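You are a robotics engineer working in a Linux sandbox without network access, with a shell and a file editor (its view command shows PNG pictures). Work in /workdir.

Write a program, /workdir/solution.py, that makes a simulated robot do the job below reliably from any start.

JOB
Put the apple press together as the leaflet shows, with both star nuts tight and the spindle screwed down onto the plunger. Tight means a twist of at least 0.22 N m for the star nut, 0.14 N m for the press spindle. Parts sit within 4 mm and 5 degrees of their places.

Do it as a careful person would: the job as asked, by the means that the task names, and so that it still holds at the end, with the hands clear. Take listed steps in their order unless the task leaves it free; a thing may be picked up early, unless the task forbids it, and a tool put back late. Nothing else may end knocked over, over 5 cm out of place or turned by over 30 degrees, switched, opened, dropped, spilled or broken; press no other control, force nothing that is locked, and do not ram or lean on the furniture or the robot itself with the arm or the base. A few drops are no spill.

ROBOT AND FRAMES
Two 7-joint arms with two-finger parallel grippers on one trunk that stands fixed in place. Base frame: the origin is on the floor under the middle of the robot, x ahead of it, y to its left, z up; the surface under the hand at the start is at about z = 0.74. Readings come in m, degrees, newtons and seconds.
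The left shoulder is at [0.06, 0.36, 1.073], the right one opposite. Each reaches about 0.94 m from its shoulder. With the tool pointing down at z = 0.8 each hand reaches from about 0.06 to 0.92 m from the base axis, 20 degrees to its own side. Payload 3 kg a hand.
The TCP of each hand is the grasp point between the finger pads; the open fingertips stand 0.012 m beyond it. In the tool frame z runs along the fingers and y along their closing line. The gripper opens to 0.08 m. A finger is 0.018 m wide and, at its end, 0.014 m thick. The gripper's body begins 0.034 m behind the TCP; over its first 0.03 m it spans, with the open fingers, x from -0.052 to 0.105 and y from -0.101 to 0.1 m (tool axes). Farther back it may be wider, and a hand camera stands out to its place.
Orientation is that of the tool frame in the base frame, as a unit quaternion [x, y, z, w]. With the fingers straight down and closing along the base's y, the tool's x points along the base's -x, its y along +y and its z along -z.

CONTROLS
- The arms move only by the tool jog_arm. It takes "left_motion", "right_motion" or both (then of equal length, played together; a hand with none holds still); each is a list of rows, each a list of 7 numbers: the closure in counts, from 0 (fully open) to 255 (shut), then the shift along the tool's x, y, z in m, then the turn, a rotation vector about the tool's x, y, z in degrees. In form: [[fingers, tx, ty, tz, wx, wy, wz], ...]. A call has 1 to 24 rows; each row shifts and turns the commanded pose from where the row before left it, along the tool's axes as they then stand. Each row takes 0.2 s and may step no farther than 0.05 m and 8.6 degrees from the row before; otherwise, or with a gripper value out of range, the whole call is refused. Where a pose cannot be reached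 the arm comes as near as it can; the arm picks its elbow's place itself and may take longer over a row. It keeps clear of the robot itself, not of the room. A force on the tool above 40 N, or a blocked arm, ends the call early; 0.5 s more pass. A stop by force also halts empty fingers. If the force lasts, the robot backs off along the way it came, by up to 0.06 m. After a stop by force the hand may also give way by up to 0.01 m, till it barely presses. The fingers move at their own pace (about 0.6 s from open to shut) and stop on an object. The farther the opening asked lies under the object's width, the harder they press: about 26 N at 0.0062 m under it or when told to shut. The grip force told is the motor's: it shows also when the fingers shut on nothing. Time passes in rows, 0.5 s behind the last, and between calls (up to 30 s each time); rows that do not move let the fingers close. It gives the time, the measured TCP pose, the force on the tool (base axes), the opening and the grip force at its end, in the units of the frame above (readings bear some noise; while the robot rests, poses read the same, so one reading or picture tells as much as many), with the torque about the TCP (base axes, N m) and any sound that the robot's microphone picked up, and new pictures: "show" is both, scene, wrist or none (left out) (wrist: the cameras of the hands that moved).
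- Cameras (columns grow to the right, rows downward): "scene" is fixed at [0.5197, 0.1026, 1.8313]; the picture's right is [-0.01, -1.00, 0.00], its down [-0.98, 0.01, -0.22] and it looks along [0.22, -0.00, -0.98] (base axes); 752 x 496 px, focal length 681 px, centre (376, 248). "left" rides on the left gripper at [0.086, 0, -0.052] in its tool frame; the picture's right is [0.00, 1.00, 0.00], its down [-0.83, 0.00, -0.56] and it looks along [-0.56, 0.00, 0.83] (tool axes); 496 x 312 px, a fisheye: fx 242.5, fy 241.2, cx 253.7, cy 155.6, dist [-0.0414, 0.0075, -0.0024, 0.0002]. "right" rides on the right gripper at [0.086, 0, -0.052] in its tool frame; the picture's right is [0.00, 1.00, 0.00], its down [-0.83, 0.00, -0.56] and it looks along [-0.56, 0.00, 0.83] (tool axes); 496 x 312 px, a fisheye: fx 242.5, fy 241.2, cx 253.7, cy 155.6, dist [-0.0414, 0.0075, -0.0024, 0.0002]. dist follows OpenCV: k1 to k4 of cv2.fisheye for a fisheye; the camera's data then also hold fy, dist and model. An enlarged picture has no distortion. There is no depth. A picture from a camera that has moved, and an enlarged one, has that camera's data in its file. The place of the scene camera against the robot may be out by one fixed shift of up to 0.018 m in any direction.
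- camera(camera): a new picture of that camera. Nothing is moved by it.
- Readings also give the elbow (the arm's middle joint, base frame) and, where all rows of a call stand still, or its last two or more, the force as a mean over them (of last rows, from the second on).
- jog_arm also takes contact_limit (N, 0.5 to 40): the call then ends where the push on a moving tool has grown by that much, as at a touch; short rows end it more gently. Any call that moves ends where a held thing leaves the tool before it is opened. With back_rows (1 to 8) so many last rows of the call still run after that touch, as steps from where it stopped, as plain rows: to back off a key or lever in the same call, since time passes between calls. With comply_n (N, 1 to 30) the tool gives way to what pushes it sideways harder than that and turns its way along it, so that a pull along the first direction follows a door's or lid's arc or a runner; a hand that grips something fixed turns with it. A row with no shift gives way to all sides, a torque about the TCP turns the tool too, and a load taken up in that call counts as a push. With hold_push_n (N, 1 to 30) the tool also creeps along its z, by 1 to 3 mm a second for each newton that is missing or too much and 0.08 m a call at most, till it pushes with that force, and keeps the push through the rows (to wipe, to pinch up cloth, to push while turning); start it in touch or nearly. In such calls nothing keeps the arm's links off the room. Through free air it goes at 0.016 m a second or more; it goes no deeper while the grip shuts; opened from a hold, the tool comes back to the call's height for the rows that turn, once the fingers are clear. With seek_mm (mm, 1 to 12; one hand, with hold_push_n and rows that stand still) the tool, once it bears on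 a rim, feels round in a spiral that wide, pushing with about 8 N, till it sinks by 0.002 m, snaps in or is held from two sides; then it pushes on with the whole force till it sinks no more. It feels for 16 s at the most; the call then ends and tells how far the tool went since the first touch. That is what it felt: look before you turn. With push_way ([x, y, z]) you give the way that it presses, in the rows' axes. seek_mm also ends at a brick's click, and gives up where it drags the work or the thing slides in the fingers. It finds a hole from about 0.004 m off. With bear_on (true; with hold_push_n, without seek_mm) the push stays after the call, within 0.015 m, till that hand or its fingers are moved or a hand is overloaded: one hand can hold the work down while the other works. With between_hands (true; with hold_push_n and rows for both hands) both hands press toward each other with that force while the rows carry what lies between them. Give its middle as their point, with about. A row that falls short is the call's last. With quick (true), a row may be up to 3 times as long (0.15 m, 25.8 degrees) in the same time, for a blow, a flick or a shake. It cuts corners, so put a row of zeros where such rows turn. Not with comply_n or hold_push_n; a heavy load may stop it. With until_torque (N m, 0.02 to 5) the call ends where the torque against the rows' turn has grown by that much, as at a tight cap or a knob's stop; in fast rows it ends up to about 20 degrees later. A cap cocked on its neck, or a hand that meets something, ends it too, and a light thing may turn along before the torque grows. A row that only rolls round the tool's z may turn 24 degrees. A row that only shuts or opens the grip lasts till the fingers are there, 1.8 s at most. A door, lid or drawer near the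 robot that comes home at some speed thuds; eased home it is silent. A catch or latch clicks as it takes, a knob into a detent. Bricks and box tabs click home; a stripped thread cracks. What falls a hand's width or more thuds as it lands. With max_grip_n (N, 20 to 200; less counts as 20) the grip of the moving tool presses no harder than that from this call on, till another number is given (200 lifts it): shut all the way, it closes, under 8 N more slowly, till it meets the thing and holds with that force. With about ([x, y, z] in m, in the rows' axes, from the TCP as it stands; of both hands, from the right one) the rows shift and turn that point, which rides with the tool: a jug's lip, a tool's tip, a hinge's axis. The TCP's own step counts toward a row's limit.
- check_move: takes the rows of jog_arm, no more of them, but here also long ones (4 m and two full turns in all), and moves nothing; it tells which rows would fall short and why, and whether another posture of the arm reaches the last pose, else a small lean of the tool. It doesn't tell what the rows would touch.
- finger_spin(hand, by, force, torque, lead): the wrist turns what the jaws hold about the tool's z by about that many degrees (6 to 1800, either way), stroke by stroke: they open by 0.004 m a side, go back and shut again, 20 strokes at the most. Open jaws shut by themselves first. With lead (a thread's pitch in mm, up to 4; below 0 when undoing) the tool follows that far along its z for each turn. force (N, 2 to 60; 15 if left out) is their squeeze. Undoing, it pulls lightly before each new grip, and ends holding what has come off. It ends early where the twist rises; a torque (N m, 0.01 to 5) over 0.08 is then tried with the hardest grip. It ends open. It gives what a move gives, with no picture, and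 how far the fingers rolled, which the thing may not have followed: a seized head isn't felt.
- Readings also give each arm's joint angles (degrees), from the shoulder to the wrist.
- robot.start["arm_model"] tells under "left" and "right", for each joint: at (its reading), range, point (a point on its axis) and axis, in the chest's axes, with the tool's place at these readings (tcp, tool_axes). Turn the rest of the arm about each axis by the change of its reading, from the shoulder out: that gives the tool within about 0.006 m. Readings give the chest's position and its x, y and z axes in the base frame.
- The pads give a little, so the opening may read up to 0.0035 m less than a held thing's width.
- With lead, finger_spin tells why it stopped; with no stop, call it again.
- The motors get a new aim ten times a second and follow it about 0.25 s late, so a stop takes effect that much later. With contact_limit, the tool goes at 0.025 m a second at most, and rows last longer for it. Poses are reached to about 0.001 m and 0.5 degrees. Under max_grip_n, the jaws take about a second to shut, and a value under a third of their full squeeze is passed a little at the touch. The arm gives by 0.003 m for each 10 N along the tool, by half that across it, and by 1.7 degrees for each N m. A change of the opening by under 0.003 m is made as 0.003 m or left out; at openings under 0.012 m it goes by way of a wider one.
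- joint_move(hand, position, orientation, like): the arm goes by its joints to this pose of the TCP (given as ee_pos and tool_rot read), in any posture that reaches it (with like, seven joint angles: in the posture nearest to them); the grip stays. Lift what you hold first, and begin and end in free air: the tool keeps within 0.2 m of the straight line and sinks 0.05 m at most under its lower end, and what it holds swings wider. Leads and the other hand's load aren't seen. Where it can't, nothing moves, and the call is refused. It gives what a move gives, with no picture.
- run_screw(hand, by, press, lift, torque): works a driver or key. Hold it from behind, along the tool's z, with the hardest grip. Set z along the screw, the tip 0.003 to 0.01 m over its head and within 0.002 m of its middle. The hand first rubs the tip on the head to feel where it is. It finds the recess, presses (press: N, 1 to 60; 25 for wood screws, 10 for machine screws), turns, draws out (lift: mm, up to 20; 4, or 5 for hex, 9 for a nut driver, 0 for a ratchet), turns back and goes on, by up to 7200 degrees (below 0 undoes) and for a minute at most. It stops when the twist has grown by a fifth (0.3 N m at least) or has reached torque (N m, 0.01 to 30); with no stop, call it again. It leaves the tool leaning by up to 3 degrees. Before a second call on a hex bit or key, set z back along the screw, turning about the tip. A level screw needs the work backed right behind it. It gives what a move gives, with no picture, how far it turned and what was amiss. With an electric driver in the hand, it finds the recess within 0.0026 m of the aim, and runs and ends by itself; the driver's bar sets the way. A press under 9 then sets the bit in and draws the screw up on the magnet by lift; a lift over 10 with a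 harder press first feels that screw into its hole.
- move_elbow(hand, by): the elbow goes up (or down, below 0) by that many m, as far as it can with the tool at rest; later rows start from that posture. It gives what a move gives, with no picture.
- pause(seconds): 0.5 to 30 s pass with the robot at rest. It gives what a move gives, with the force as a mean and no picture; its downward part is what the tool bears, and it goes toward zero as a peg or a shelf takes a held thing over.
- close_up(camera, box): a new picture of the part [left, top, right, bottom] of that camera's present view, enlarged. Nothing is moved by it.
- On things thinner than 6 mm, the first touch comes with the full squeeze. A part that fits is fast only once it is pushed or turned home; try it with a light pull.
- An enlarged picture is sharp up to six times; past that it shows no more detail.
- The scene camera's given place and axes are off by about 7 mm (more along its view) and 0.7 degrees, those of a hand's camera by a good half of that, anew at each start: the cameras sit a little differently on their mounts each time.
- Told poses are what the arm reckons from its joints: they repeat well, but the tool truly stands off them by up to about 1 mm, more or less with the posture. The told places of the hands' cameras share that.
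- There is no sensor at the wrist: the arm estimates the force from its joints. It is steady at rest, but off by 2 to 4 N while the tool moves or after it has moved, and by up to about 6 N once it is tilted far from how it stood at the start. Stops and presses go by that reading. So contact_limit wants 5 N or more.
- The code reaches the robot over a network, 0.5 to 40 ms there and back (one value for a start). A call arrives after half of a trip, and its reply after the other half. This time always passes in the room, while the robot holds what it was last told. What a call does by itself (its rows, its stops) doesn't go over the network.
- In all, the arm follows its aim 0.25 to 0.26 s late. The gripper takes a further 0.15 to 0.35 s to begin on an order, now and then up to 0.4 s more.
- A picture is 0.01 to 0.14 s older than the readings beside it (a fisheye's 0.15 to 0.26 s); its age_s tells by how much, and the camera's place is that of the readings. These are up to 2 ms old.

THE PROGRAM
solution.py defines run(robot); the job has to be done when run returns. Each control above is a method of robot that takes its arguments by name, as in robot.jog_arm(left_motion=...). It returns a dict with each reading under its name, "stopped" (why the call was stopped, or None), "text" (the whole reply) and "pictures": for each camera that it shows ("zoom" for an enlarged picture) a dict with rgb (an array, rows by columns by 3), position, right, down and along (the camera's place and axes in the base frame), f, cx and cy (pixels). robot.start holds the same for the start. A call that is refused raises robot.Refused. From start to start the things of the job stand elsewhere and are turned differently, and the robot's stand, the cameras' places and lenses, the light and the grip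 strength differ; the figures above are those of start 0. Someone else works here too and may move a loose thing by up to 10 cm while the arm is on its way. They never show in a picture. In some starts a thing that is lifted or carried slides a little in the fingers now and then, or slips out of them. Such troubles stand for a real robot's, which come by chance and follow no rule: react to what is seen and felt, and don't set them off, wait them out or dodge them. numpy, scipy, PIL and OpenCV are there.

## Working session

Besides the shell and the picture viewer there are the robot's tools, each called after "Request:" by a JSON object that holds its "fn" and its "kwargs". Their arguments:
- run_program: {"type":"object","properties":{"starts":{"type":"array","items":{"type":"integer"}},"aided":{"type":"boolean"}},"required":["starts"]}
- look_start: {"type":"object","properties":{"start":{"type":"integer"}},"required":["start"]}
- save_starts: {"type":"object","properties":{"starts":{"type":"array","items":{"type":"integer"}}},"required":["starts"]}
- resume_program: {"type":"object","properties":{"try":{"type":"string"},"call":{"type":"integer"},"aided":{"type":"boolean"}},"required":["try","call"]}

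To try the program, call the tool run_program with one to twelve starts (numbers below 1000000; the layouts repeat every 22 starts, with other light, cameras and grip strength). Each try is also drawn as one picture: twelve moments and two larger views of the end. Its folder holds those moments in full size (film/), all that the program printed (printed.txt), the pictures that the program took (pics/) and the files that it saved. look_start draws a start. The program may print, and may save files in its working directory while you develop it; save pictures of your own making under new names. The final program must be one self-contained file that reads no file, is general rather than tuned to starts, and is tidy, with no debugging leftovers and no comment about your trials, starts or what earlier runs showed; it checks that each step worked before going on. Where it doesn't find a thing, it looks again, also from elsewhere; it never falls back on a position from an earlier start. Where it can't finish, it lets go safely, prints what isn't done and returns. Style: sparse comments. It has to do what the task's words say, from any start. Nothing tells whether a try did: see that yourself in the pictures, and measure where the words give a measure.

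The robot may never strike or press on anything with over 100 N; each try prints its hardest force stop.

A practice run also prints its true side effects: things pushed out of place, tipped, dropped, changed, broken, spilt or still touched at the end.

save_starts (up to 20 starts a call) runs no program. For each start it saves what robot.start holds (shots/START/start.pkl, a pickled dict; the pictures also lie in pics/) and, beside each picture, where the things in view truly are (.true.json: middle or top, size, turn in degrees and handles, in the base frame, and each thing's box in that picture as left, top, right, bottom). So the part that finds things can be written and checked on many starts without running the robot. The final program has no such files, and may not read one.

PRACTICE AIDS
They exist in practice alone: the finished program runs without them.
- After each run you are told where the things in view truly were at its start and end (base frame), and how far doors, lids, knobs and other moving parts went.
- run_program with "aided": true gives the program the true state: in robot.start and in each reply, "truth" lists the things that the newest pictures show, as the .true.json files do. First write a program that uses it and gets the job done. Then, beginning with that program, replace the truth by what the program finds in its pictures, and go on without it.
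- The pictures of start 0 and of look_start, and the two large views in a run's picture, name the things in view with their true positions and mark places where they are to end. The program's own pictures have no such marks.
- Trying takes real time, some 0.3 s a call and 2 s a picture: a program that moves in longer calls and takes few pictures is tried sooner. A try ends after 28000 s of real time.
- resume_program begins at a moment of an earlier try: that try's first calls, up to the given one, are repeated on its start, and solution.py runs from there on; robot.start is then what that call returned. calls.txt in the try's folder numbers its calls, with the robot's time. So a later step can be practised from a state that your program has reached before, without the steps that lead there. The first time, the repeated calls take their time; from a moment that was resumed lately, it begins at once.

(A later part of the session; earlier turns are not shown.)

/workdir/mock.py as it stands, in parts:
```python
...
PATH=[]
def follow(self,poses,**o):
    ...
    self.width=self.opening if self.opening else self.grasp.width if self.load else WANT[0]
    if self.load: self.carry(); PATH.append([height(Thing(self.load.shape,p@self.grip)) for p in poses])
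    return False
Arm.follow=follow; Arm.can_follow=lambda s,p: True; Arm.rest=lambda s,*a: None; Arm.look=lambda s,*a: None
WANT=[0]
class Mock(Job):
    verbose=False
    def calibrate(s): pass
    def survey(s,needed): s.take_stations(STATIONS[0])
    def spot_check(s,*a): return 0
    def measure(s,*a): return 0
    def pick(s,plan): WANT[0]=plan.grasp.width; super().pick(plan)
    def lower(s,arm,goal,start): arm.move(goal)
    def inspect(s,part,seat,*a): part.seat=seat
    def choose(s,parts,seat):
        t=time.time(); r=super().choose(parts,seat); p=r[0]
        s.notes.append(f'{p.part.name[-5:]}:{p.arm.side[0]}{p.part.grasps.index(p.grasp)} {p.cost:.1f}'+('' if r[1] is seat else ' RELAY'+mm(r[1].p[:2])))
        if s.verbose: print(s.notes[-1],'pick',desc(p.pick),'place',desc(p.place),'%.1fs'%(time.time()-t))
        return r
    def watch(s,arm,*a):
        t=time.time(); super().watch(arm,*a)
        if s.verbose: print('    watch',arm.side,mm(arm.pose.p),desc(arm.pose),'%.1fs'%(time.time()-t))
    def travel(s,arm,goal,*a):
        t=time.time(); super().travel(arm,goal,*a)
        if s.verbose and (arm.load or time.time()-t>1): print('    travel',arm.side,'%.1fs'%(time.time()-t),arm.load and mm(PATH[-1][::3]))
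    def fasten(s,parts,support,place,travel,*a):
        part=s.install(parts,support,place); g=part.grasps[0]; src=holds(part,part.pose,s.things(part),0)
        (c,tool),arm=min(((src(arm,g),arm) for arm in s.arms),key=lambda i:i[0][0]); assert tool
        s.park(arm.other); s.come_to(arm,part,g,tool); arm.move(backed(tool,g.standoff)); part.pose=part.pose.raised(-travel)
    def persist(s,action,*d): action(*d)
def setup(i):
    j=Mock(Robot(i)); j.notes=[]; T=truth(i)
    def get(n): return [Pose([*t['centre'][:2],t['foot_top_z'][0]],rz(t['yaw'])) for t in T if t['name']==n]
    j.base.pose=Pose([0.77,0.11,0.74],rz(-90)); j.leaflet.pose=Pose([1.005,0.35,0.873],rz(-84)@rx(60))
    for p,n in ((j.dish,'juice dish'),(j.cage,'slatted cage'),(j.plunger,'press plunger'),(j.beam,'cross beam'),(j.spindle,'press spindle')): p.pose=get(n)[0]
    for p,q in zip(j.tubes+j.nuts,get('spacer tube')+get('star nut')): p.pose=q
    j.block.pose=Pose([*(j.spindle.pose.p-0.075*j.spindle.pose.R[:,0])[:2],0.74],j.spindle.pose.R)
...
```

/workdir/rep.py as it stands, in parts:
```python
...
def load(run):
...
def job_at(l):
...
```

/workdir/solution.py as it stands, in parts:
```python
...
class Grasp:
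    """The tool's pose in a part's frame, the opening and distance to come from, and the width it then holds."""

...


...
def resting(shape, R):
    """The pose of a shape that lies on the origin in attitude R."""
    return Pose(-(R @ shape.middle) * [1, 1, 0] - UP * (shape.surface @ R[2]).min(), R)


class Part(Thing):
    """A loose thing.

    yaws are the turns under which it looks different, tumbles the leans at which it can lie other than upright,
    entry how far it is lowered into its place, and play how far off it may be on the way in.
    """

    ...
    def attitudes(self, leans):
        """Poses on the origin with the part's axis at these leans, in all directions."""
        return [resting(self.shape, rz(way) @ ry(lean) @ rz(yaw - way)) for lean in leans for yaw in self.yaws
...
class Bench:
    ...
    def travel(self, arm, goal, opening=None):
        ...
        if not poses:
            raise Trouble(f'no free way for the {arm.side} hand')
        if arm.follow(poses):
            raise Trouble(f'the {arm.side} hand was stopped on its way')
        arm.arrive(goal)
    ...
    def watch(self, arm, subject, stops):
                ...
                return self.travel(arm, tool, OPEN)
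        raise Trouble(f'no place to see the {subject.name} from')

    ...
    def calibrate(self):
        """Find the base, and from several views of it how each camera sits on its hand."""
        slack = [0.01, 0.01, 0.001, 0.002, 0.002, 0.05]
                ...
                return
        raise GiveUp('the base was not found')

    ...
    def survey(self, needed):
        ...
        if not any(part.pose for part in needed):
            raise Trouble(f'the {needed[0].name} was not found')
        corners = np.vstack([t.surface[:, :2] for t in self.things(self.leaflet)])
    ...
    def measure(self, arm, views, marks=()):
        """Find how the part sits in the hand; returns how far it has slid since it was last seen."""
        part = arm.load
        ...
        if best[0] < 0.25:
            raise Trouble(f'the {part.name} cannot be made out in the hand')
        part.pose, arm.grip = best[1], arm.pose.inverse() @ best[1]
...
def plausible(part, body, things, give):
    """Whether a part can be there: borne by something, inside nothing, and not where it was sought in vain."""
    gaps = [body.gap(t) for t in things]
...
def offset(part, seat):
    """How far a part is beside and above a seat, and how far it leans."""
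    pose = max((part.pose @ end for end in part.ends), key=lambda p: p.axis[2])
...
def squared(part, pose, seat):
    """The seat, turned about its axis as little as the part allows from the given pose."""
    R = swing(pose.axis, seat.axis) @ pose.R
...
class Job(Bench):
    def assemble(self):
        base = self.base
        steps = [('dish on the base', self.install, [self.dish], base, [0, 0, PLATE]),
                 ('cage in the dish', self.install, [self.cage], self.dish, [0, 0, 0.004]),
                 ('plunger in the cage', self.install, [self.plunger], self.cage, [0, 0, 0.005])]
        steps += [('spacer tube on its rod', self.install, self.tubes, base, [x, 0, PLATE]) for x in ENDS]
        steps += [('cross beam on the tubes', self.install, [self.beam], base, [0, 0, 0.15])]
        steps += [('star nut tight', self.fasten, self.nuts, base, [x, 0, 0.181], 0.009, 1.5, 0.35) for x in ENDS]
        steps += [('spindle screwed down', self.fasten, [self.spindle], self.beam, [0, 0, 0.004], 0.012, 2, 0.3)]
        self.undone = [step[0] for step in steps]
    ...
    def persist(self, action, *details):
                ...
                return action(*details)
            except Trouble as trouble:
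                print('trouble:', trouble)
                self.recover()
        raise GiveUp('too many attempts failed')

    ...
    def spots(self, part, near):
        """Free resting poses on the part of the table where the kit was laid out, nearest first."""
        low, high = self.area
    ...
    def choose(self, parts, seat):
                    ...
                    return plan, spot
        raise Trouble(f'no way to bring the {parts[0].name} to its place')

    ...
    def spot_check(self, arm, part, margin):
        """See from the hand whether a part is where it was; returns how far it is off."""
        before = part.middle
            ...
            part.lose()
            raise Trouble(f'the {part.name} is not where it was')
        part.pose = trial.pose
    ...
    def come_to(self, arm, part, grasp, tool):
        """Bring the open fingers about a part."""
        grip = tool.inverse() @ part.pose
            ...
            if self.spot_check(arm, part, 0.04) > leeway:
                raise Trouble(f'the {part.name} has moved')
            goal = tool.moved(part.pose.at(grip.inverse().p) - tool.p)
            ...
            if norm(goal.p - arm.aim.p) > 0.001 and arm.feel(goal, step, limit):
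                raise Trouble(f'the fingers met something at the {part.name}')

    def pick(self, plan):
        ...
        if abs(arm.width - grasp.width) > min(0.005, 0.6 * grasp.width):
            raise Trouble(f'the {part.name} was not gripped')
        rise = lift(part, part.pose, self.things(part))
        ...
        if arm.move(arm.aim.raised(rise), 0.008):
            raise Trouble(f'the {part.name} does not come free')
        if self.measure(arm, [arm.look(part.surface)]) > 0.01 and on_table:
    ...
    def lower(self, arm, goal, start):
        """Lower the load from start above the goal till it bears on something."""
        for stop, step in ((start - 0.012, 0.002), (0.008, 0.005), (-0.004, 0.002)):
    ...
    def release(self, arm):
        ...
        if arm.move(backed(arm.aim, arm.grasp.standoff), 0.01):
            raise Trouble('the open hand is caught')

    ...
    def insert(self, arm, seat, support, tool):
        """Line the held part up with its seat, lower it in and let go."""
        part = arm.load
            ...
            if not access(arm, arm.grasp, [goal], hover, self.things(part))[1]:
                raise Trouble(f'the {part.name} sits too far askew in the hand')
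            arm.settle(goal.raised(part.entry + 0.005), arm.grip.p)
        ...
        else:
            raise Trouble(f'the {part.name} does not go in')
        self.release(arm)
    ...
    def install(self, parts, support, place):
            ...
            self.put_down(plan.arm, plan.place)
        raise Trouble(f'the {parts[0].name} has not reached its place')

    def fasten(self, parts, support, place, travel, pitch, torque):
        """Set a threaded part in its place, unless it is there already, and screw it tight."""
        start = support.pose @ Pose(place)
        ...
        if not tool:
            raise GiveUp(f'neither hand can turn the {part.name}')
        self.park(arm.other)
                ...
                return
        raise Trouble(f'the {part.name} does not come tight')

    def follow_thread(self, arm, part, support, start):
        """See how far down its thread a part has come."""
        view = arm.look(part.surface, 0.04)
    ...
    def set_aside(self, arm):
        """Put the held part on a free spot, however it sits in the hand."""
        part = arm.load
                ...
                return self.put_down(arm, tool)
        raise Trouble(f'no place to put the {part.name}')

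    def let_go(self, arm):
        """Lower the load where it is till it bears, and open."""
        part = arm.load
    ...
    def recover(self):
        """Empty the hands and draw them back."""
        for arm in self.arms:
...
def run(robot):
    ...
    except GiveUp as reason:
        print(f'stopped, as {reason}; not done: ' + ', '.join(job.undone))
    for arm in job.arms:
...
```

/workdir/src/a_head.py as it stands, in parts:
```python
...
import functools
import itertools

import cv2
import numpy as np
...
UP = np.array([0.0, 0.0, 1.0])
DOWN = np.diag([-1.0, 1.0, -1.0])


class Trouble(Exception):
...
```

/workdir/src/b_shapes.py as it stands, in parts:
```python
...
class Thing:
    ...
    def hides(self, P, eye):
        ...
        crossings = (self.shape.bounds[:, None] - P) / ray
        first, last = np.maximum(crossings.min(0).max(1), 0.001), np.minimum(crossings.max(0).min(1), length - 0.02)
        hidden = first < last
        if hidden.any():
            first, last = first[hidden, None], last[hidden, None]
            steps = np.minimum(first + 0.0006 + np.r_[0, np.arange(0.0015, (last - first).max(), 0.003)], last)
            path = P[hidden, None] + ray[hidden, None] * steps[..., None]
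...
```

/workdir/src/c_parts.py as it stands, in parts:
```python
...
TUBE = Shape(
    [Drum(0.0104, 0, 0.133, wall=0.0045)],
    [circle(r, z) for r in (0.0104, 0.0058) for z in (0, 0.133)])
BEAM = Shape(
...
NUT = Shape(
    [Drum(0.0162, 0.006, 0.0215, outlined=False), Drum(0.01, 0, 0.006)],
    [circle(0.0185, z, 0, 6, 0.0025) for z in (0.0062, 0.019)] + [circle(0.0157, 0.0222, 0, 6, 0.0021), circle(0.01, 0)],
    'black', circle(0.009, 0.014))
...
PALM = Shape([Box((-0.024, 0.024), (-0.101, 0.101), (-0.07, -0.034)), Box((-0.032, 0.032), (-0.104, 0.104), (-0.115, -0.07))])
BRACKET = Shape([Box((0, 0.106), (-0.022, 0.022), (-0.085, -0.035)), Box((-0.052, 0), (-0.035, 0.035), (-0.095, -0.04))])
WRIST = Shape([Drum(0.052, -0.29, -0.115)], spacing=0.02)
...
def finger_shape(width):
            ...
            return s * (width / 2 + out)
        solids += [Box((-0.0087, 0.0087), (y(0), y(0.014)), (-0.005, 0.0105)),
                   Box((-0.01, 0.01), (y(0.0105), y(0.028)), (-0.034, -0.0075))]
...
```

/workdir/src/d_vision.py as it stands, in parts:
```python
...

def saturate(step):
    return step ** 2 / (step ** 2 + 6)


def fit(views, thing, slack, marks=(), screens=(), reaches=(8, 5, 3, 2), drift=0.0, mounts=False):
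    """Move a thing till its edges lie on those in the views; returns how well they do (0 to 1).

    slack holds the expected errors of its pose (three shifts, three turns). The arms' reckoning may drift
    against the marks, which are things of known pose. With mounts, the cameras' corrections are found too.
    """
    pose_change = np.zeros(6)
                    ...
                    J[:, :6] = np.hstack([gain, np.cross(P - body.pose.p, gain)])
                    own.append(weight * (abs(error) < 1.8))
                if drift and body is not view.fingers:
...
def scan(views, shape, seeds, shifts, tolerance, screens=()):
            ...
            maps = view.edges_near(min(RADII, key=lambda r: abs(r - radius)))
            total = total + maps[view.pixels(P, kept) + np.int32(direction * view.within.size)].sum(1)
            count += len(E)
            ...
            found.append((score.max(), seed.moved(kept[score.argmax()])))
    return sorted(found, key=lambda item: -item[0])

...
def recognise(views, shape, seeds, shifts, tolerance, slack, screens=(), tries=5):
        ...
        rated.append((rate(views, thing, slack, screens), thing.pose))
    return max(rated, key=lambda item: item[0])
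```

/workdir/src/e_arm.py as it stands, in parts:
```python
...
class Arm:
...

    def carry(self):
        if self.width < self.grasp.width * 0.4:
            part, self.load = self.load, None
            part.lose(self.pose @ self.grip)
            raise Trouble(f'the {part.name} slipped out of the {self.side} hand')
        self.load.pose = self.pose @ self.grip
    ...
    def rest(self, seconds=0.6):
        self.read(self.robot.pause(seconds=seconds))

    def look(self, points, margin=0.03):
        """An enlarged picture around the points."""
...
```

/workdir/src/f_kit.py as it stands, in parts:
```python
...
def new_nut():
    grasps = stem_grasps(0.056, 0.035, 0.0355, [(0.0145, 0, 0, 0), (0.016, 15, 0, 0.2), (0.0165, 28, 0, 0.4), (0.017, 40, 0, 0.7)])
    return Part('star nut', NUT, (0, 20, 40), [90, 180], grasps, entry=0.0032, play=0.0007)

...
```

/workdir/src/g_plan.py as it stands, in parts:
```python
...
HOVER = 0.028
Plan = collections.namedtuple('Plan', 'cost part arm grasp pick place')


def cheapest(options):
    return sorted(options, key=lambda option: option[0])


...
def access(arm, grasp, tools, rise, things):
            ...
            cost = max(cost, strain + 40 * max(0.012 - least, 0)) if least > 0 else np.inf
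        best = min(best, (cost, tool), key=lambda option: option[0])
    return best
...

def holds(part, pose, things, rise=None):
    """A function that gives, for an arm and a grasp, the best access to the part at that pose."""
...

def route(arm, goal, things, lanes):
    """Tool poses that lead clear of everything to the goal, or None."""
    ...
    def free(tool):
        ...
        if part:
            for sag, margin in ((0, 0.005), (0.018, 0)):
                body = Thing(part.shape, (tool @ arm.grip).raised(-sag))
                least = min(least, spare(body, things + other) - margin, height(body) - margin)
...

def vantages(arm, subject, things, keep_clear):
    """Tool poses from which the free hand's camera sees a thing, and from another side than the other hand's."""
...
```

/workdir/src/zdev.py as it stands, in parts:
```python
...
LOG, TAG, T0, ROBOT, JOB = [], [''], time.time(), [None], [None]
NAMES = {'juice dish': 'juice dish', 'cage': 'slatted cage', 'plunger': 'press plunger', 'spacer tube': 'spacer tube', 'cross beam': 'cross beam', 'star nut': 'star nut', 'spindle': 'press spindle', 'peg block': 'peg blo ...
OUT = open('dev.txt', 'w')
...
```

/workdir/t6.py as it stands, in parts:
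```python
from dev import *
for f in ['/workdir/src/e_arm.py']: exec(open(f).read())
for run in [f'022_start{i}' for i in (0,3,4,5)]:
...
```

```bash
cd /workdir; cp -r src src_v1; python3 - <<'EOF'
import re
p='src/d_vision.py'; s=open(p).read()
s=s.replace('''def saturate(step):
    return step ** 2 / (step ** 2 + 6)
''','''def saturate(step):
    return step ** 2 / (step ** 2 + 6)


def balance(normals):
    """Weights by which the few edges across a long thing count as much as the many along it."""
    spread = normals.T @ normals / len(normals) + 0.05 * np.eye(normals.shape[1])
    weights = (normals @ np.linalg.inv(spread) * normals).sum(1)
    return weights / weights.mean()
''')
s=s.replace("own.append(weight * (abs(error) < 1.8))","own.append(weight * (abs(error) < 1.8) * balance(unit(gain)))")
s=s.replace("maps[view.pixels(P, kept) + np.int32(direction * view.within.size)].sum(1)","maps[view.pixels(P, kept) + np.int32(direction * view.within.size)] @ np.float32(balance(normal))")
open(p,'w').write(s)
EOF
cat > t9.py <<'EOF'
from rep import *
L=load('024_start0')
def tru(l,name,near):
    c=[t for t in l['truth'] if t['name']==name]; return min(c,key=lambda t:norm(np.array(t['centre'])-near))
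for r in (0.0104,0.0102,0.0100,0.0098):
    S=Shape([Drum(r,0,0.133,wall=0.0045)],[circle(q,z) for q in (r,0.0058) for z in (0,0.133)])
    print('r',r)
    for ids in ([49],[50],[51],[52,53,54],[55,56,57],[62],[63],[70],[71],[77],[78],[82,83,84]):
        l=L[ids[0]]; j=job_at(l); vs=[view(L[i]) for i in ids]
        tube=min(j.tubes,key=lambda t:min(norm(t.middle-v.tool.p) for v in vs))
        t=tru(l,'spacer tube',tube.middle); c=np.array(t['centre'])
        th=Thing(S,tube.pose.moved(c-tube.middle))
        q=fit(vs,th,[0.02]*3+[0.03]*3,screens=j.things(tube),reaches=CLOSE_REACHES)
        d=th.middle-c; ray=unit(c-vs[0].camera.p)
        print('  ',ids,'q%.2f'%q,mm(d),'along ray %.1f'%(1000*d@ray),'dist %.0f'%(1000*norm(c-vs[0].camera.p)))
EOF
OMP_NUM_THREADS=1 python3 t9.py
```

```text
r 0.0104
   [49] q0.76 2.1,0.3,1.3 along ray 2.1 dist 124
   [50] q0.78 1.3,0.2,0.9 along ray 1.4 dist 76
   [51] q0.86 0.3,0.2,0.2 along ray 0.3 dist 77
   [52, 53, 54] q0.64 -0.1,0.2,-0.2 along ray -0.0 dist 77
   [55, 56, 57] q0.51 0.2,0.3,1.1 along ray 0.4 dist 100
   [62] q0.69 0.7,0.2,0.8 along ray 0.6 dist 128
   [63] q0.75 0.7,0.6,0.9 along ray 0.9 dist 81
   [70] q0.70 0.9,0.4,0.8 along ray 1.0 dist 81
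   [71] q0.48 5.5,2.0,5.7 along ray 6.0 dist 82
   [77] q0.79 2.3,-1.6,0.4 along ray 2.8 dist 73
   [78] q0.76 0.8,-0.5,-0.8 along ray 0.9 dist 73
   [82, 83, 84] q0.61 0.9,-0.1,-0.9 along ray 0.9 dist 72
r 0.0102
   [49] q0.72 -1.0,-0.2,3.1 along ray -1.1 dist 124
   [50] q0.79 -0.2,-0.1,-0.7 along ray -0.4 dist 76
   [51] q0.86 -1.1,-0.0,-1.1 along ray -1.3 dist 77
   [52, 53, 54] q0.64 -0.1,0.1,-0.1 along ray 0.0 dist 77
   [55, 56, 57] q0.56 0.2,0.3,0.5 along ray 0.3 dist 100
   [62] q0.69 -0.1,-0.1,0.7 along ray -0.3 dist 128
   [63] q0.63 -0.7,-0.1,-3.6 along ray -0.7 dist 81
   [70] q0.73 -0.6,-0.2,-0.5 along ray -0.6 dist 81
   [71] q0.58 4.1,1.3,4.4 along ray 4.4 dist 82
   [77] q0.77 1.2,-0.9,-0.7 along ray 1.5 dist 73
   [78] q0.80 1.3,-0.5,-1.5 along ray 1.4 dist 73
   [82, 83, 84] q0.61 0.9,-0.1,-0.9 along ray 0.9 dist 72
r 0.01
   [49] q0.61 1.9,-0.2,1.7 along ray 1.9 dist 124
   [50] q0.78 -1.6,-0.3,-2.3 along ray -2.1 dist 76
   [51] q0.86 -2.5,-0.2,-2.6 along ray -3.0 dist 77
   [52, 53, 54] q0.63 -0.2,-0.2,-0.1 along ray -0.3 dist 77
   [55, 56, 57] q0.45 -0.1,0.0,1.4 along ray 0.0 dist 100
   [62] q0.58 -2.8,-1.3,-0.4 along ray -2.9 dist 128
   [63] q0.61 -2.1,-0.7,-4.9 along ray -2.3 dist 81
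   [70] q0.72 -2.0,-0.9,-1.8 along ray -2.2 dist 81
   [71] q0.61 2.5,0.6,3.0 along ray 2.6 dist 82
   [77] q0.76 -0.1,-0.2,-2.0 along ray 0.1 dist 73
   [78] q0.78 -1.7,0.9,-3.2 along ray -1.8 dist 73
   [82, 83, 84] q0.63 1.3,-0.0,-0.9 along ray 1.3 dist 72
r 0.0098
   [49] q0.59 3.0,-0.5,1.2 along ray 2.8 dist 124
   [50] q0.78 -3.0,-0.6,-3.9 along ray -3.9 dist 76
   [51] q0.86 -4.0,-0.5,-4.4 along ray -4.9 dist 77
   [52, 53, 54] q0.60 -0.5,-0.6,-0.1 along ray -0.7 dist 77
   [55, 56, 57] q0.46 -0.1,-0.5,1.7 along ray -0.3 dist 100
   [62] q0.65 -0.5,-0.4,1.1 along ray -0.9 dist 128
   [63] q0.62 -3.6,-1.4,-6.1 along ray -3.9 dist 81
   [70] q0.73 -3.4,-1.6,-3.1 along ray -3.8 dist 81
   [71] q0.64 1.0,-0.1,1.5 along ray 0.9 dist 82
   [77] q0.71 -3.1,1.3,-3.6 along ray -3.2 dist 73
   [78] q0.77 -2.9,1.6,-4.4 along ray -3.1 dist 73
   [82, 83, 84] q0.52 0.2,-0.0,-0.9 along ray 0.2 dist 72
```

```bash
cd /workdir; python3 - <<'EOF'
p='src/c_parts.py'; s=open(p).read()
s=s.replace('''    [Drum(0.0104, 0, 0.133, wall=0.0045)],
    [circle(r, z) for r in (0.0104, 0.0058) for z in (0, 0.133)])''','''    [Drum(0.0103, 0, 0.133, wall=0.0045)],
    [circle(r, z) for r in (0.0103, 0.0058) for z in (0, 0.133)])''')
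s=s.replace('''    [Drum(0.0162, 0.006, 0.0215, outlined=False), Drum(0.01, 0, 0.006)],
    [circle(0.0185, z, 0, 6, 0.0025) for z in (0.0062, 0.019)] + [circle(0.0157, 0.0222, 0, 6, 0.0021), circle(0.01, 0)],''','''    [Drum(0.0162, 0.006, 0.0215, outlined=False), Drum(0.01, 0, 0.006, wall=0.005)],
    [circle(0.0185, z, 0, 6, 0.0025) for z in (0.0062, 0.019)] + [circle(0.0157, 0.0222, 0, 6, 0.0021)]
    + [circle(0.01, 0), circle(0.005, 0)],''')
s=s.replace('''BRACKET = Shape([Box((0, 0.106), (-0.022, 0.022), (-0.085, -0.035)), Box((-0.052, 0), (-0.035, 0.035), (-0.095, -0.04))])''','''BRACKET = Shape([Box((0, x), (-0.022, 0.022), (-0.085, z)) for x, z in ((0.078, -0.035), (0.092, -0.044), (0.106, -0.056))]
                + [Box((-0.052, 0), (-0.035, 0.035), (-0.095, -0.04))])''')
s=s.replace("(-0.005, 0.0105)),","(-0.005, 0.0115)),")
open(p,'w').write(s)
EOF
cat > t10.py <<'EOF'
from rep import *
L=load('024_start0')
def tru(l,name,near):
    c=[t for t in l['truth'] if t['name']==name]; return min(c,key=lambda t:norm(np.array(t['centre'])-near))
ims=[]
for ids,near in (([114],(.737,-.125)),([115],(.737,-.125)),([121],(.706,-.224)),([122],(.706,-.224)),([138],(.785,-.185)),([139],(.785,-.185)),([121],(.785,-.185)),([138,121],(.785,-.185)),([134,135,136,137],(.785,-.185)),([134,135,136,137],(.77,.007)),([166,167,168,169],(.825,.208))):
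    l=L[ids[0]]; j=job_at(l); vs=[view(L[i]) for i in ids]
    t=tru(l,'star nut',np.array([*near,.75])); c=np.array(t['centre']); others=j.things(*j.nuts)
    out=[]
    for lean in (0,90,180):
        seeds=[p.moved(c-p.at(NUT.middle)) for p in j.nuts[0].attitudes([lean])]
        q,p=recognise(vs,NUT,seeds,grid(*[span(-.004,.004,.002)]*3),0.002,[.003]*3+[.05]*3,others)
        out.append('%d: %.2f (%s)'%(lean,q,mm(p.at(NUT.middle)-c) if p else ''))
        if ids in ([138],[139]) and lean==180: ims.append(draw(vs[0],[Thing(NUT,p)],scale=1.5))
    print(ids,'tilt',t['tilt'],' '.join(out))
mont(ims,'v/a.png',2,1)
EOF
OMP_NUM_THREADS=1 python3 t10.py
```

```text
[114] tilt 0 0: 0.62 (-0.6,-0.6,-0.3) 90: 0.25 (-1.0,-0.6,5.3) 180: 0.39 (-0.2,-0.3,3.1)
[115] tilt 0 0: 0.51 (-0.7,-0.8,-1.0) 90: 0.22 (-5.7,-0.5,5.3) 180: 0.25 (3.2,-0.6,5.3)
[121] tilt 0 0: 0.58 (-0.9,-0.7,-0.9) 90: 0.33 (-2.4,-1.6,5.0) 180: 0.32 (-2.0,-1.0,4.5)
[122] tilt 0 0: 0.53 (-1.1,-0.9,-1.0) 90: 0.23 (-1.3,-2.4,0.6) 180: 0.24 (0.2,-0.9,4.1)
[138] tilt 180 0: 0.38 (0.0,-0.1,3.5) 90: 0.22 (3.6,1.9,1.3) 180: 0.52 (-0.2,-0.3,-0.3)
[139] tilt 180 0: 0.28 (1.2,-0.2,-0.4) 90: 0.21 (2.3,0.4,-2.1) 180: 0.41 (0.7,-0.4,1.1)
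[121] tilt 180 0: 0.28 (1.1,0.1,-4.8) 90: 0.24 (0.1,-1.3,0.6) 180: 0.31 (1.8,-0.4,-1.2)
[138, 121] tilt 180 0: 0.33 (0.8,-0.3,-5.0) 90: 0.23 (5.2,-0.7,-3.7) 180: 0.49 (-0.2,-0.8,-0.6)
[134, 135, 136, 137] tilt 180 0: 0.63 (-3.5,-1.4,1.3) 90: 0.49 (-3.8,-1.4,5.8) 180: 0.68 (-3.8,-1.3,5.2)
[134, 135, 136, 137] tilt 0 0: 0.45 (0.2,-1.7,-1.5) 90: 0.36 (4.5,1.5,-6.1) 180: 0.37 (0.5,-1.5,2.3)
[166, 167, 168, 169] tilt 90 0: 0.45 (-4.1,-1.4,-1.1) 90: 0.49 (-0.0,-0.7,-1.0) 180: 0.36 (2.2,-4.3,-4.5)
```

View /workdir/v/a.png

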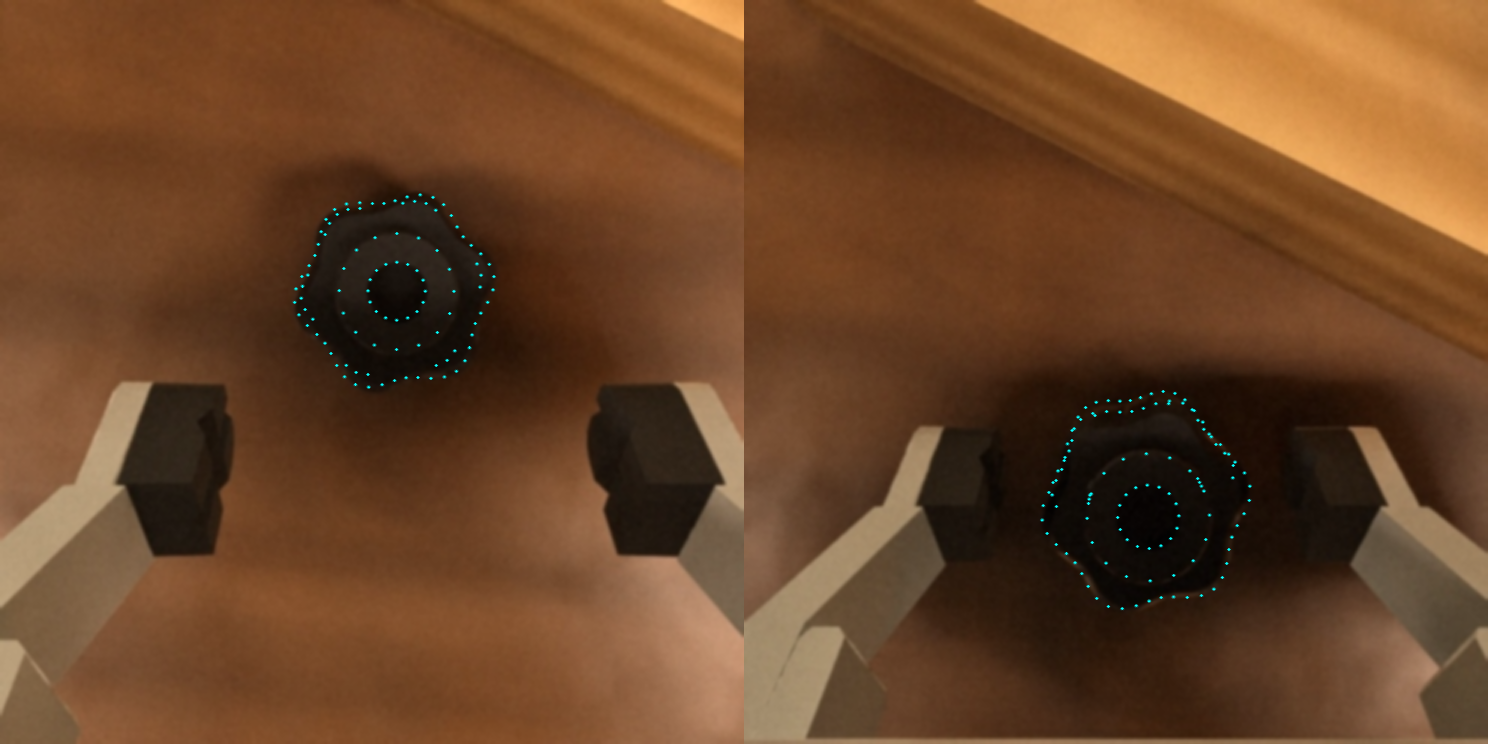

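```bash
cd /workdir; cat > src/f_kit.py <<'EOF'


# ---------------------------------------------------------------- the kit

class Grasp:
    """The tool's pose in a part's frame, the opening and distance to come from, and the width it then holds."""

    def __init__(self, pose, opening, standoff, width, cost):
        self.pose, self.opening, self.standoff, self.width, self.cost = pose, opening, standoff, width, cost


# How far a threaded part goes down, its pitch in mm, and the twist it is given.
Thread = collections.namedtuple('Thread', 'travel pitch torque')


def stem_grasps(opening, standoff, width, kinds):
    """Across the part's axis; kinds are height, tilt, distance short of the axis and cost."""
    return [Grasp(backed(Pose([0, 0, z], orient(0, tilt, roll)), back), opening, standoff, width, cost)
            for z, tilt, back, cost in kinds for roll in (0, 180)]


def wall_grasps(radius, slope, width, kinds):
    """On the part's rim; kinds are height, lean along the rim and cost."""
    return [Grasp(Pose([-radius, 0, z], orient(0, slope, roll) @ ry(lean)), 0.024 + width, 0.055, width, cost)
            for z, lean, cost in kinds for roll in (90, -90) for lean in {lean, -lean}]


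def resting(shape, R):
    """The pose of a shape that lies on the origin in attitude R."""
    return Pose(-(R @ shape.middle) * [1, 1, 0] - UP * (shape.surface @ R[2]).min(), R)


class Part(Thing):
    """A loose thing.

    yaws are the turns under which it looks different, tumbles the leans at which it can lie other than upright,
    entry how far it is lowered into its place, and play how far off it may be on the way in.
    """

    def __init__(self, name, shape, yaws=(0,), tumbles=(), grasps=(), entry=0.0, play=0.0, wobble=0.003, thread=None):
        super().__init__(shape)
        self.name, self.yaws, self.leans, self.grasps = name, yaws, (0, *tumbles), grasps
        self.entry, self.play, self.wobble, self.thread = entry, play, wobble, thread
        self.spins = [Pose(R=rz(angle)) for angle in range(0, 360, 180 if shape is BEAM else 15)]
        self.ends = [Pose()] + [Pose(2 * shape.middle, rx(180))] * (shape in (TUBE, CAGE))
        self.step = np.clip(np.degrees(0.007 / shape.radius), 8, 18)
        self.last = self.seat = None
        self.seated, self.quality, self.refuted = False, 0.0, []

    def slack(self, askew=False):
        return [0.004] * 3 + [0.07] * 3 if askew else [0.004, 0.004, 0.0007, self.wobble, self.wobble, 0.1]

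    def attitudes(self, leans):
        """Poses on the origin with the part's axis at these leans, in all directions."""
        return [resting(self.shape, rz(way) @ ry(lean) @ rz(yaw - way)) for lean in leans for yaw in self.yaws
                for way in span(0, 360, self.step / max(np.sin(np.radians(lean)), 0.01))[:-1]]

    def slants(self):
        """The leans at which it may be propped on something."""
        most = 90 if len(self.ends) > 1 else 180
        return [a for a in span(0, most, self.step)[1:-1] if min(abs(a - lean) for lean in self.leans) < 50]

    def lose(self, last=None):
        self.pose, self.last = None, last or self.pose or self.last
        self.seated, self.quality = False, 0.0


def new_dish():
    grasps = wall_grasps(0.0765, 20, 0.004, [(0.023, 0, 0), (0.024, 20, 0.6)])
    return Part('juice dish', DISH, grasps=grasps, entry=0.008, play=0.002)


def new_cage():
    grasps = wall_grasps(0.0505, 0, 0.0095, [(0.062, 0, 0), (0.069, 15, 0.6), (0.077, 30, 1.5), (0.08, 45, 2)])
    return Part('cage', CAGE, tumbles=[90], grasps=grasps, entry=0.005, play=0.002)


def new_plunger():
    kinds = [(0.087, 0, 0, 0), (0.095, 20, 0, 0.4), (0.1, 40, 0, 0.8), (0.095, 65, 0, 1.2), (0.085, 75, 0, 1.4)]
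    return Part('plunger', PLUNGER, tumbles=[105], grasps=stem_grasps(0.05, 0.06, 0.0335, kinds), entry=0.08, play=0.002)


def new_tube():
    kinds = [(0.098, 75, 0, 0), (0.105, 68, 0, 0.1), (0.11, 62, 0, 0.3), (0.113, 55, 0, 0.4), (0.113, 40, 0, 0.5),
             (0.113, 10, 0, 0.6), (0.098, 75, 0.005, 0.7), (0.11, 60, 0.007, 0.8)]
    return Part('spacer tube', TUBE, tumbles=[90], grasps=stem_grasps(0.045, 0.05, 0.0205, kinds),
                entry=0.167, play=0.0012, wobble=0.015)


def new_beam():
    kinds = [(0.0145, 0, 0, 0), (0.016, 12, 0, 0.3), (0.017, 22, 0, 0.6)]
    return Part('cross beam', BEAM, range(0, 180, 5), grasps=stem_grasps(0.06, 0.05, 0.036, kinds), entry=0.034, play=0.0008)


def new_nut():
    kinds = [(0.0145, 0, 0, 0), (0.016, 15, 0, 0.2), (0.0165, 28, 0, 0.4), (0.017, 40, 0, 0.7)]
    kinds += [(0.014, tilt, 0.002, 1) for tilt in (48, 60, 75, 90, 105, 120)]
    kinds += [(0.007, tilt, 0.003, 1) for tilt in (137, 152, 180)]
    return Part('star nut', NUT, (0, 20, 40), [90, 180], stem_grasps(0.056, 0.035, 0.0355, kinds),
                entry=0.0032, play=0.0007, thread=Thread(0.009, 1.5, 0.35))


def new_spindle():
    kinds = [(0.087, 0, 0, 0), (0.088, 15, 0, 0.1), (0.09, 28, 0, 0.3), (0.091, 42, 0, 0.7), (0.087, 58, 0, 1),
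             (0.087, 74, 0, 1.2), (0.087, 100, 0, 1.4)]
    grasps = stem_grasps(OPEN, 0.045, 0.052, kinds) + stem_grasps(0.04, 0.04, 0.012, [(0.018, 145, 0, 1.6)])
    return Part('spindle', SPINDLE, (0, 18, 36, 54), [75, 180], grasps,
                entry=0.026, play=0.0015, wobble=0.04, thread=Thread(0.012, 2, 0.28))
EOF
python3 - <<'EOF'
p='src/g_plan.py'; s=open(p).read()
s=s.replace("Plan = collections.namedtuple('Plan', 'cost part arm grasp pick place')","Plan = collections.namedtuple('Plan', 'cost arm grasp source target pick place')")
s=s.replace('''def cheapest(options):
    return sorted(options, key=lambda option: option[0])
''','''def cheapest(options):
    return sorted(options, key=first)
''')
a=s.index('def holds('); b=s.index('def route(')
s=s[:a]+'''class Site:
    """A part at a pose among other things, and the best access to it there for each arm and grasp."""

    def __init__(self, part, pose, things, rise=None, cost=0.0):
        if part.shape is not BEAM and 5 < pose.lean < 175:
            pose = Pose(pose.p, rz(heading(pose.axis)) @ ry(pose.lean))
        self.part, self.pose, self.things, self.cost = part, pose, things, cost
        self.rise = lift(part, pose, things) if rise is None else rise
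        self.known = {}

    def access(self, arm, grasp):
        if (arm, grasp) not in self.known:
            tools = [self.pose @ spin @ grasp.pose for spin in self.part.spins]
            self.known[arm, grasp] = access(arm, grasp, tools, self.rise, self.things)
        return self.known[arm, grasp]


def transfers(arms, source, target):
    """The plans by which one hand takes a part from one site to another."""
    plans = []
    for grasp, arm in itertools.product(sorted(source.part.grasps, key=lambda g: g.cost), arms):
        bound = min([plan.cost for plan in plans], default=np.inf) + 0.2 - target.cost
        if grasp.cost < bound and grasp.cost + source.access(arm, grasp)[0] < bound and target.access(arm, grasp)[1]:
            (taking, pick), (giving, place) = source.access(arm, grasp), target.access(arm, grasp)
            plans.append(Plan(grasp.cost + taking + giving + target.cost, arm, grasp, source, target, pick, place))
    return cheapest(plans)


def ways(a, b, lanes, loaded):
    """Corners between two points; a load is rather carried low, an empty hand above all that is loose."""
    apart = norm((a - b)[:2])
    found = [[]] if apart < 0.05 else []
    for z in span(min(a[2], b[2]) if loaded else TABLE + 0.24, TABLE + 0.42, 0.03):
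        up, over = [a[0], a[1], max(z, a[2])], [b[0], b[1], max(z, b[2])]
        found += [[up, over], [up, np.add(over, [-0.06, 0, 0])], [np.add(up, [-0.06, 0, 0]), over]]
        for x in lanes:
            near, far = [x, a[1], up[2]], [x, b[1], z]
            found += [[up, far, [x, b[1], over[2]], over], [up, near, far, [x, b[1], over[2]], over]]
        if loaded:
            found.append([[a[0], a[1], max(up[2], over[2])], over])
            for x, y, _ in (b + (a - b) * short / apart for short in (0.08, 0.13, 0.18) if short < apart):
                found.append([up, [x, y, up[2]], [x, y, over[2]], over])

    def cost(corners):
        P = np.array([a, *corners, b])
        legs = np.diff(P, axis=0)
        return norm(legs).sum() + loaded * 10 * norm(legs[:, :2]) @ ((P[1:, 2] + P[:-1, 2]) / 2 - TABLE)
    distinct = {np.round(corners, 3).tobytes(): corners for corners in found}.values()
    return sorted(distinct, key=cost)


'''+s[b:]
s=s.replace('''            for sag, margin in ((0, 0.005), (0.018, 0)):
''','''            for sag, margin in ((0, 0.005), (0.018 if part.shape.bounds[1, 2] < 0.08 else 0.028, 0)):
''')
s=s.replace('''        best = min(best, (cost, tool), key=lambda option: option[0])''','''        best = min(best, (cost, tool), key=first)''')
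a=s.index('def vantages(')
s=s[:a]+'''def vantages(arm, subject, things, keep_clear, rival):
    """Rated tool poses from which the free hand's camera sees a thing, and from another side than a rival eye."""
    toward = heading(subject.middle - arm.shoulder)
    for yaw, tilt, distance in grid(span(-60, 60, 20), (12, 28, 42), (0.2, 0.26, 0.33)):
        tool = facing(subject.middle, distance, orient(toward + yaw, tilt))
        if not arm.reaches(tool) or room(arm, tool, OPEN, things) < 0.018 or room(arm, tool, OPEN, keep_clear) < 0.02:
            continue
        eye = (tool @ CAMERA).p
        P = subject.pose.at(subject.shape.contours(subject.pose.local(eye))[::3, :3])
        hidden = np.any([thing.hides(P, eye) for thing in [subject, *things, *keep_clear[:5]]], 0).mean()
        alike = (unit(subject.middle - rival) @ unit(subject.middle - eye)) ** 2
        yield 0.5 * arm.strain(tool) + 3 * hidden + alike + 3 * distance, arm, tool
'''
open(p,'w').write(s)

p='src/a_head.py'; s=open(p).read()
s=s.replace('''import itertools
''','''import itertools
import operator
''')
s=s.replace('''DOWN = np.diag([-1.0, 1.0, -1.0])
''','''DOWN = np.diag([-1.0, 1.0, -1.0])
first = operator.itemgetter(0)
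''')
open(p,'w').write(s)

p='src/b_shapes.py'; s=open(p).read()
s=s.replace('''        first, last = np.maximum(crossings.min(0).max(1), 0.001), np.minimum(crossings.max(0).min(1), length - 0.02)
        hidden = first < last
        if hidden.any():
            first, last = first[hidden, None], last[hidden, None]
            steps = np.minimum(first + 0.0006 + np.r_[0, np.arange(0.0015, (last - first).max(), 0.003)], last)''','''        near, far = np.maximum(crossings.min(0).max(1), 0.001), np.minimum(crossings.max(0).min(1), length - 0.02)
        hidden = near < far
        if hidden.any():
            near, far = near[hidden, None], far[hidden, None]
            steps = np.minimum(near + 0.0006 + np.r_[0, np.arange(0.0015, (far - near).max(), 0.003)], far)''')
open(p,'w').write(s)

p='src/d_vision.py'; s=open(p).read()
s=s.replace("return sorted(found, key=lambda item: -item[0])","return sorted(found, key=first, reverse=True)")
s=s.replace("key=lambda item: item[0]","key=first")
open(p,'w').write(s)

p='src/e_arm.py'; s=open(p).read()
s=s.replace('''            if self.load:
                self.carry()
            if self.stopped:
                return True
''','''            self.carry()
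            if self.stopped:
                return True
''')
s=s.replace('''    def carry(self):
        if self.width < self.grasp.width * 0.4:
''','''    def carry(self):
        if not self.load:
            return
        if self.width < self.grasp.width * 0.4:
''')
s=s.replace('''        self.read(self.robot.pause(seconds=seconds))
''','''        self.read(self.robot.pause(seconds=seconds))
        self.carry()
''')
open(p,'w').write(s)
EOF
cat > src/h_bench.py <<'EOF'


# ---------------------------------------------------------------- the bench: what is where, and getting about

FAINT, LIKELY, SURE = 0.3, 0.36, 0.55
CLOSE_REACHES = (14, 9, 5, 3, 2)
TILES = grid(span(0.55, 1.05, 0.1), span(-0.5, 0.8, 0.1), [TABLE])
# Where the two hands stand to see the whole table: first from the front, then from other sides.
STATIONS = [
    (Pose([0.58, 0.36, 1.14], orient()), Pose([0.58, -0.17, 1.14], orient())),
    (Pose([0.7, 0.5, 1.1], orient(-75)), Pose([0.7, -0.32, 1.1], orient(75))),
    (Pose([0.56, 0.55, 1.12], orient(20)), Pose([0.56, 0.03, 1.12], orient())),
    (Pose([0.6, 0.15, 1.12], orient()), Pose([0.58, -0.42, 1.12], orient(-10)))]
# Distance and tool attitude of the views of the base from which each camera's mounting is found.
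CALIBRATION = {
    'left': [(0.34, 0, 0, 0), (0.34, -90, 0, 0), (0.3, 0, 34, 180), (0.34, 45, 5, 0), (0.36, -25, 20, 0)],
    'right': [(0.34, 30, 0, 0), (0.35, 85, 10, 0), (0.3, 35, 34, 180), (0.34, -15, 10, 0), (0.38, 40, 22, 0)]}


def plausible(part, body, things, give):
    """Whether a part can be there: borne by something, inside nothing, and not where it was sought in vain."""
    if any(norm(body.middle - place) < 0.012 for place in part.refuted):
        return False
    if part.seat and norm(body.pose.p - part.seat.p) < 0.015 and body.pose.lean < 10:
        return True
    gaps = [body.gap(t) for t in things]
    inside = [gap < -give and not (t.shape is BLOCK and body.shape in (TUBE, SPINDLE) and body.pose.lean < 10)
              or t.shape is body.shape and norm(body.middle - t.middle) < 0.012 for gap, t in zip(gaps, things)]
    return not any(inside) and height(body) > -give and min(height(body), *gaps) < 2 * give


class Bench:
    def __init__(self, robot):
        self.robot = robot
        self.arms = left, right = Arm(robot, 'left'), Arm(robot, 'right')
        left.other, right.other = right, left
        self.base = Part('base', BASE, range(0, 180, 6))
        self.block = Part('peg block', BLOCK, range(0, 180, 6))
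        self.leaflet = Thing(LEAFLET)
        self.dish, self.cage, self.plunger = new_dish(), new_cage(), new_plunger()
        self.beam, self.spindle = new_beam(), new_spindle()
        self.tubes, self.nuts = [new_tube(), new_tube()], [new_nut(), new_nut()]
        self.parts = [self.beam, self.dish, self.cage, self.spindle, self.plunger, *self.nuts, *self.tubes]
        self.area = None

    def things(self, *but):
        return [t for t in (self.base, self.block, self.leaflet, *self.parts) if t.pose and t not in but]

    # Getting about.

    def travel(self, arm, goal, opening=None):
        arm.opening = arm.opening if opening is None else opening
        if norm(arm.aim.p - goal.p) < 0.001 and norm(rotvec(arm.aim.R.T @ goal.R)) < 0.01:
            return
        lanes = [self.base.pose.p[0] - d for d in (0.125, 0.175)] if self.base.pose else []
        poses = route(arm, goal, self.things(arm.load), lanes)
        if not poses and not arm.other.load and norm(arm.other.aim.p - self.parking(arm.other).p) > 0.01:
            self.park(arm.other)
            poses = route(arm, goal, self.things(arm.load), lanes)
        if not poses:
            raise Trouble(f'no free way for the {arm.side} hand')
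        if arm.follow(poses):
            arm.other.rest()
            raise Trouble(f'the {arm.side} hand was stopped on its way')
        arm.arrive(goal)

    def parking(self, arm):
        return Pose([0.5, 0.46 * arm.sign, 1.1], orient())

    def park(self, arm):
        self.travel(arm, self.parking(arm), OPEN)

    def take_stations(self, station):
        for arm, goal in sorted(zip(self.arms, station), key=lambda pair: pair[0].sign * (pair[0].aim.p - pair[1].p)[1]):
            self.travel(arm, goal, OPEN)
        return [arm.look_ahead(1) for arm in self.arms]

    def watch(self, arms, subject, rival, stops=()):
        """Bring one of the free hands' cameras to bear on a thing, clear of the other hand at its coming stops."""
        options = []
        for arm in arms:
            busy = [link for tool in [arm.other.pose, *stops] for link in arm.other.links(tool, OPEN)]
            options += vantages(arm, subject, self.things(subject), busy, rival)
        for _, arm, tool in cheapest(options)[:6]:
            if arm.can_follow(arm.sweep(arm.aim, [], tool)):
                self.travel(arm, tool, OPEN)
                return arm
        raise Trouble(f'no place to see the {subject.name} from')

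    # Seeing.

    def calibrate(self):
        """Find the base, and from several views of it how each camera sits on its hand."""
        slack = [0.01, 0.01, 0.001, 0.002, 0.002, 0.05]
        seeds = [Pose(tile, rz(yaw)) for tile in TILES for yaw in self.base.yaws]
        for station in STATIONS:
            wide = self.take_stations(station)
            found = [Thing(BASE, pose) for view in wide for _, pose in scan([view], BASE, seeds, square(0.05, 0.005), 0.005)[:3]]
            rated = []
            for base in found:
                for view in wide:
                    view.shift[:] = 0
                rated.append((rate(wide, base, slack, drift=0.006, reaches=(10, 6, 3, 2)), base.pose))
            quality, pose = max(rated, key=first, default=(0, None))
            if quality < LIKELY:
                continue
            views = []
            for arm in self.arms:
                self.park(arm.other)
                for distance, *attitude in CALIBRATION[arm.side]:
                    self.travel(arm, facing(pose.at([0, 0, 0.05]), distance, orient(*attitude)))
                    views.append(arm.look_ahead(0.22))
            base = Thing(BASE, pose)
            if fit(views, base, slack, drift=0.006, reaches=(20, 14, 10, 6, 3)) > 0.45:
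                fit(views, base, slack, drift=0.0004, reaches=(8, 7, 6, 4, 3, 2), mounts=True)
                self.base.pose = base.pose
                return
        raise GiveUp('the base was not found')

    def find_leaflet(self, views):
        seeds = [Pose(tile + UP * 0.133, rz(yaw - 90) @ rx(60)) for tile in TILES + [0.1, 0, 0] for yaw in span(-40, 40, 5)]
        quality, pose = recognise(views, LEAFLET, seeds, square(0.05, 0.008), 0.01, [0.01, 0.01, 0.003, 0.02, 0.02, 0.05])
        self.leaflet.pose = pose if quality > SURE else None

    def levels(self, place, part):
        """The heights above the table on which a thing may have come to lie near a place."""
        tops = [TABLE] + [thing.pose.at(solid.bounds[1])[2] for thing in self.things(part, self.leaflet)
                          for solid in thing.shape.solids
                          if norm((thing.middle - place)[:2]) < thing.shape.radius + 0.04 and np.ptp(solid.bounds[:, 1]) > 0.03]
        return [low for low in tops[1:] if not any(0 < low - top < 0.006 for top in tops)]

    def searches(self, part):
        """Seed poses and shifts about them for a part whose place is not known; the likelier ones first."""
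        def on(places, leans):
            return [pose.moved(place) for pose in part.attitudes(leans) for place in places], square(0.05, 0.004)

        holes = {TUBE: (PEGS, BLOCK_TOP), SPINDLE: (SOCKETS, 0.004)}.get(part.shape)
        if holes and self.block.pose:
            yield [self.block.pose @ Pose([x, 0, holes[1]], rz(yaw)) for x in holes[0] for yaw in part.yaws], square(0.008, 0.002)
        if part.last:
            near = square(0.1, 0.1) + [*part.last.at(part.shape.middle)[:2], TABLE]
            yield [part.last, part.seat or part.last], grid(*[span(-0.012, 0.012, 0.004)] * 3)
            yield on(near, part.leans)
            yield on([[*place[:2], z] for place in near for z in self.levels(place, part)], part.leans)
        yield on(TILES, [0])
        if part.last:
            yield on(TILES, part.leans[1:])

    def best_fit(self, part, seeds, shifts, scanned, views):
        """The pose about the seeds that the views bear out best, as (quality, pose)."""
        others, askew = self.things(part), bool(part.last)
        trials = (Thing(part.shape, pose) for _, pose in scan(scanned, part.shape, seeds, shifts, 0.003, others))
        rated = [(0.0, None)]
        for trial in itertools.islice((t for t in trials if plausible(part, t, others, 0.008)), 12 if askew else 6):
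            quality = rate(views, trial, part.slack(askew), others)
            if plausible(part, trial, others, 0.004):
                rated.append((quality, trial.pose))
        return max(rated, key=first)

    def find(self, part, wide, views):
        for seeds, shifts in self.searches(part):
            quality, pose = self.best_fit(part, seeds, shifts, wide, views)
            if quality > LIKELY:
                part.pose = pose
                if not part.last or self.examine(part):
                    return

    def examine(self, part):
        """Look closely from two sides at a part that was lost; returns whether it is there, whichever way up."""
        views, eye = [], part.middle
        try:
            for _ in range(2):
                arm = self.watch(self.arms, part, eye)
                views.append(arm.look(part.surface, 0.04))
                eye = views[-1].camera.p
        except Trouble as trouble:
            print('trouble:', trouble)

        def best(leans):
            seeds = [pose.moved(part.middle - pose.at(part.shape.middle)) for pose in part.attitudes(leans)]
            reach = np.clip(0.4 * part.shape.radius, 0.012, 0.024)
            return self.best_fit(part, seeds, grid(*[span(-reach, reach, 0.004)] * 3), views, views)

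        quality, pose = max((best([lean]) for lean in part.leans), key=first) if views else (0.0, None)
        if views and (quality < SURE or height(Thing(part.shape, pose)) > 0.002):
            propped = best(part.slants())
            quality, pose = propped if propped[0] > quality + 0.02 else (quality, pose)
        if quality < LIKELY:
            part.refuted.append(part.middle)
        part.pose = pose if quality >= LIKELY else None
        if part.pose and height(part) < 0.0025:
            part.pose = pose.raised(-height(part))
        return bool(part.pose)

    def refresh(self, views, part):
        """A part that the views should show, but do not show in its place, is lost."""
        others = self.things(part)
        if exposure(views, part, others) > 0.25:
            trial = Thing(part.shape, part.pose)
            quality = rate(views, trial, part.slack(), others)
            part.quality = part.quality or quality
            if quality < max(0.72 * part.quality, FAINT) or norm(trial.middle - part.middle) > 0.006:
                part.lose()

    def survey(self, needed):
        """Look the table over and find what has moved; from other places too, while a part is missing."""
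        loose = [self.block] + [part for part in self.parts if not part.seated]
        wide, views = [], []
        for part in loose:
            part.refuted = []
        for station in STATIONS:
            wide += self.take_stations(station)
            views += wide[-2:] + [arm.look_ahead(0.18) for arm in self.arms]
            if not self.leaflet.pose:
                self.find_leaflet(wide)
            for part in loose:
                if part.pose and station is STATIONS[0]:
                    self.refresh(views, part)
            for part in loose:
                if not part.pose:
                    self.find(part, wide, views)
            if all(part.pose for part in loose):
                break
        if not any(part.pose for part in needed):
            raise Trouble(f'the {needed[0].name} was not found')
        corners = np.vstack([t.surface[:, :2] for t in self.things(self.leaflet)])
        self.area = self.area or (corners.min(0), corners.max(0))

    def measure(self, arm, views, marks=()):
        """Find how the part sits in the hand; returns how far it has slid since it was last seen."""
        part = arm.load
        before = arm.pose @ arm.grip
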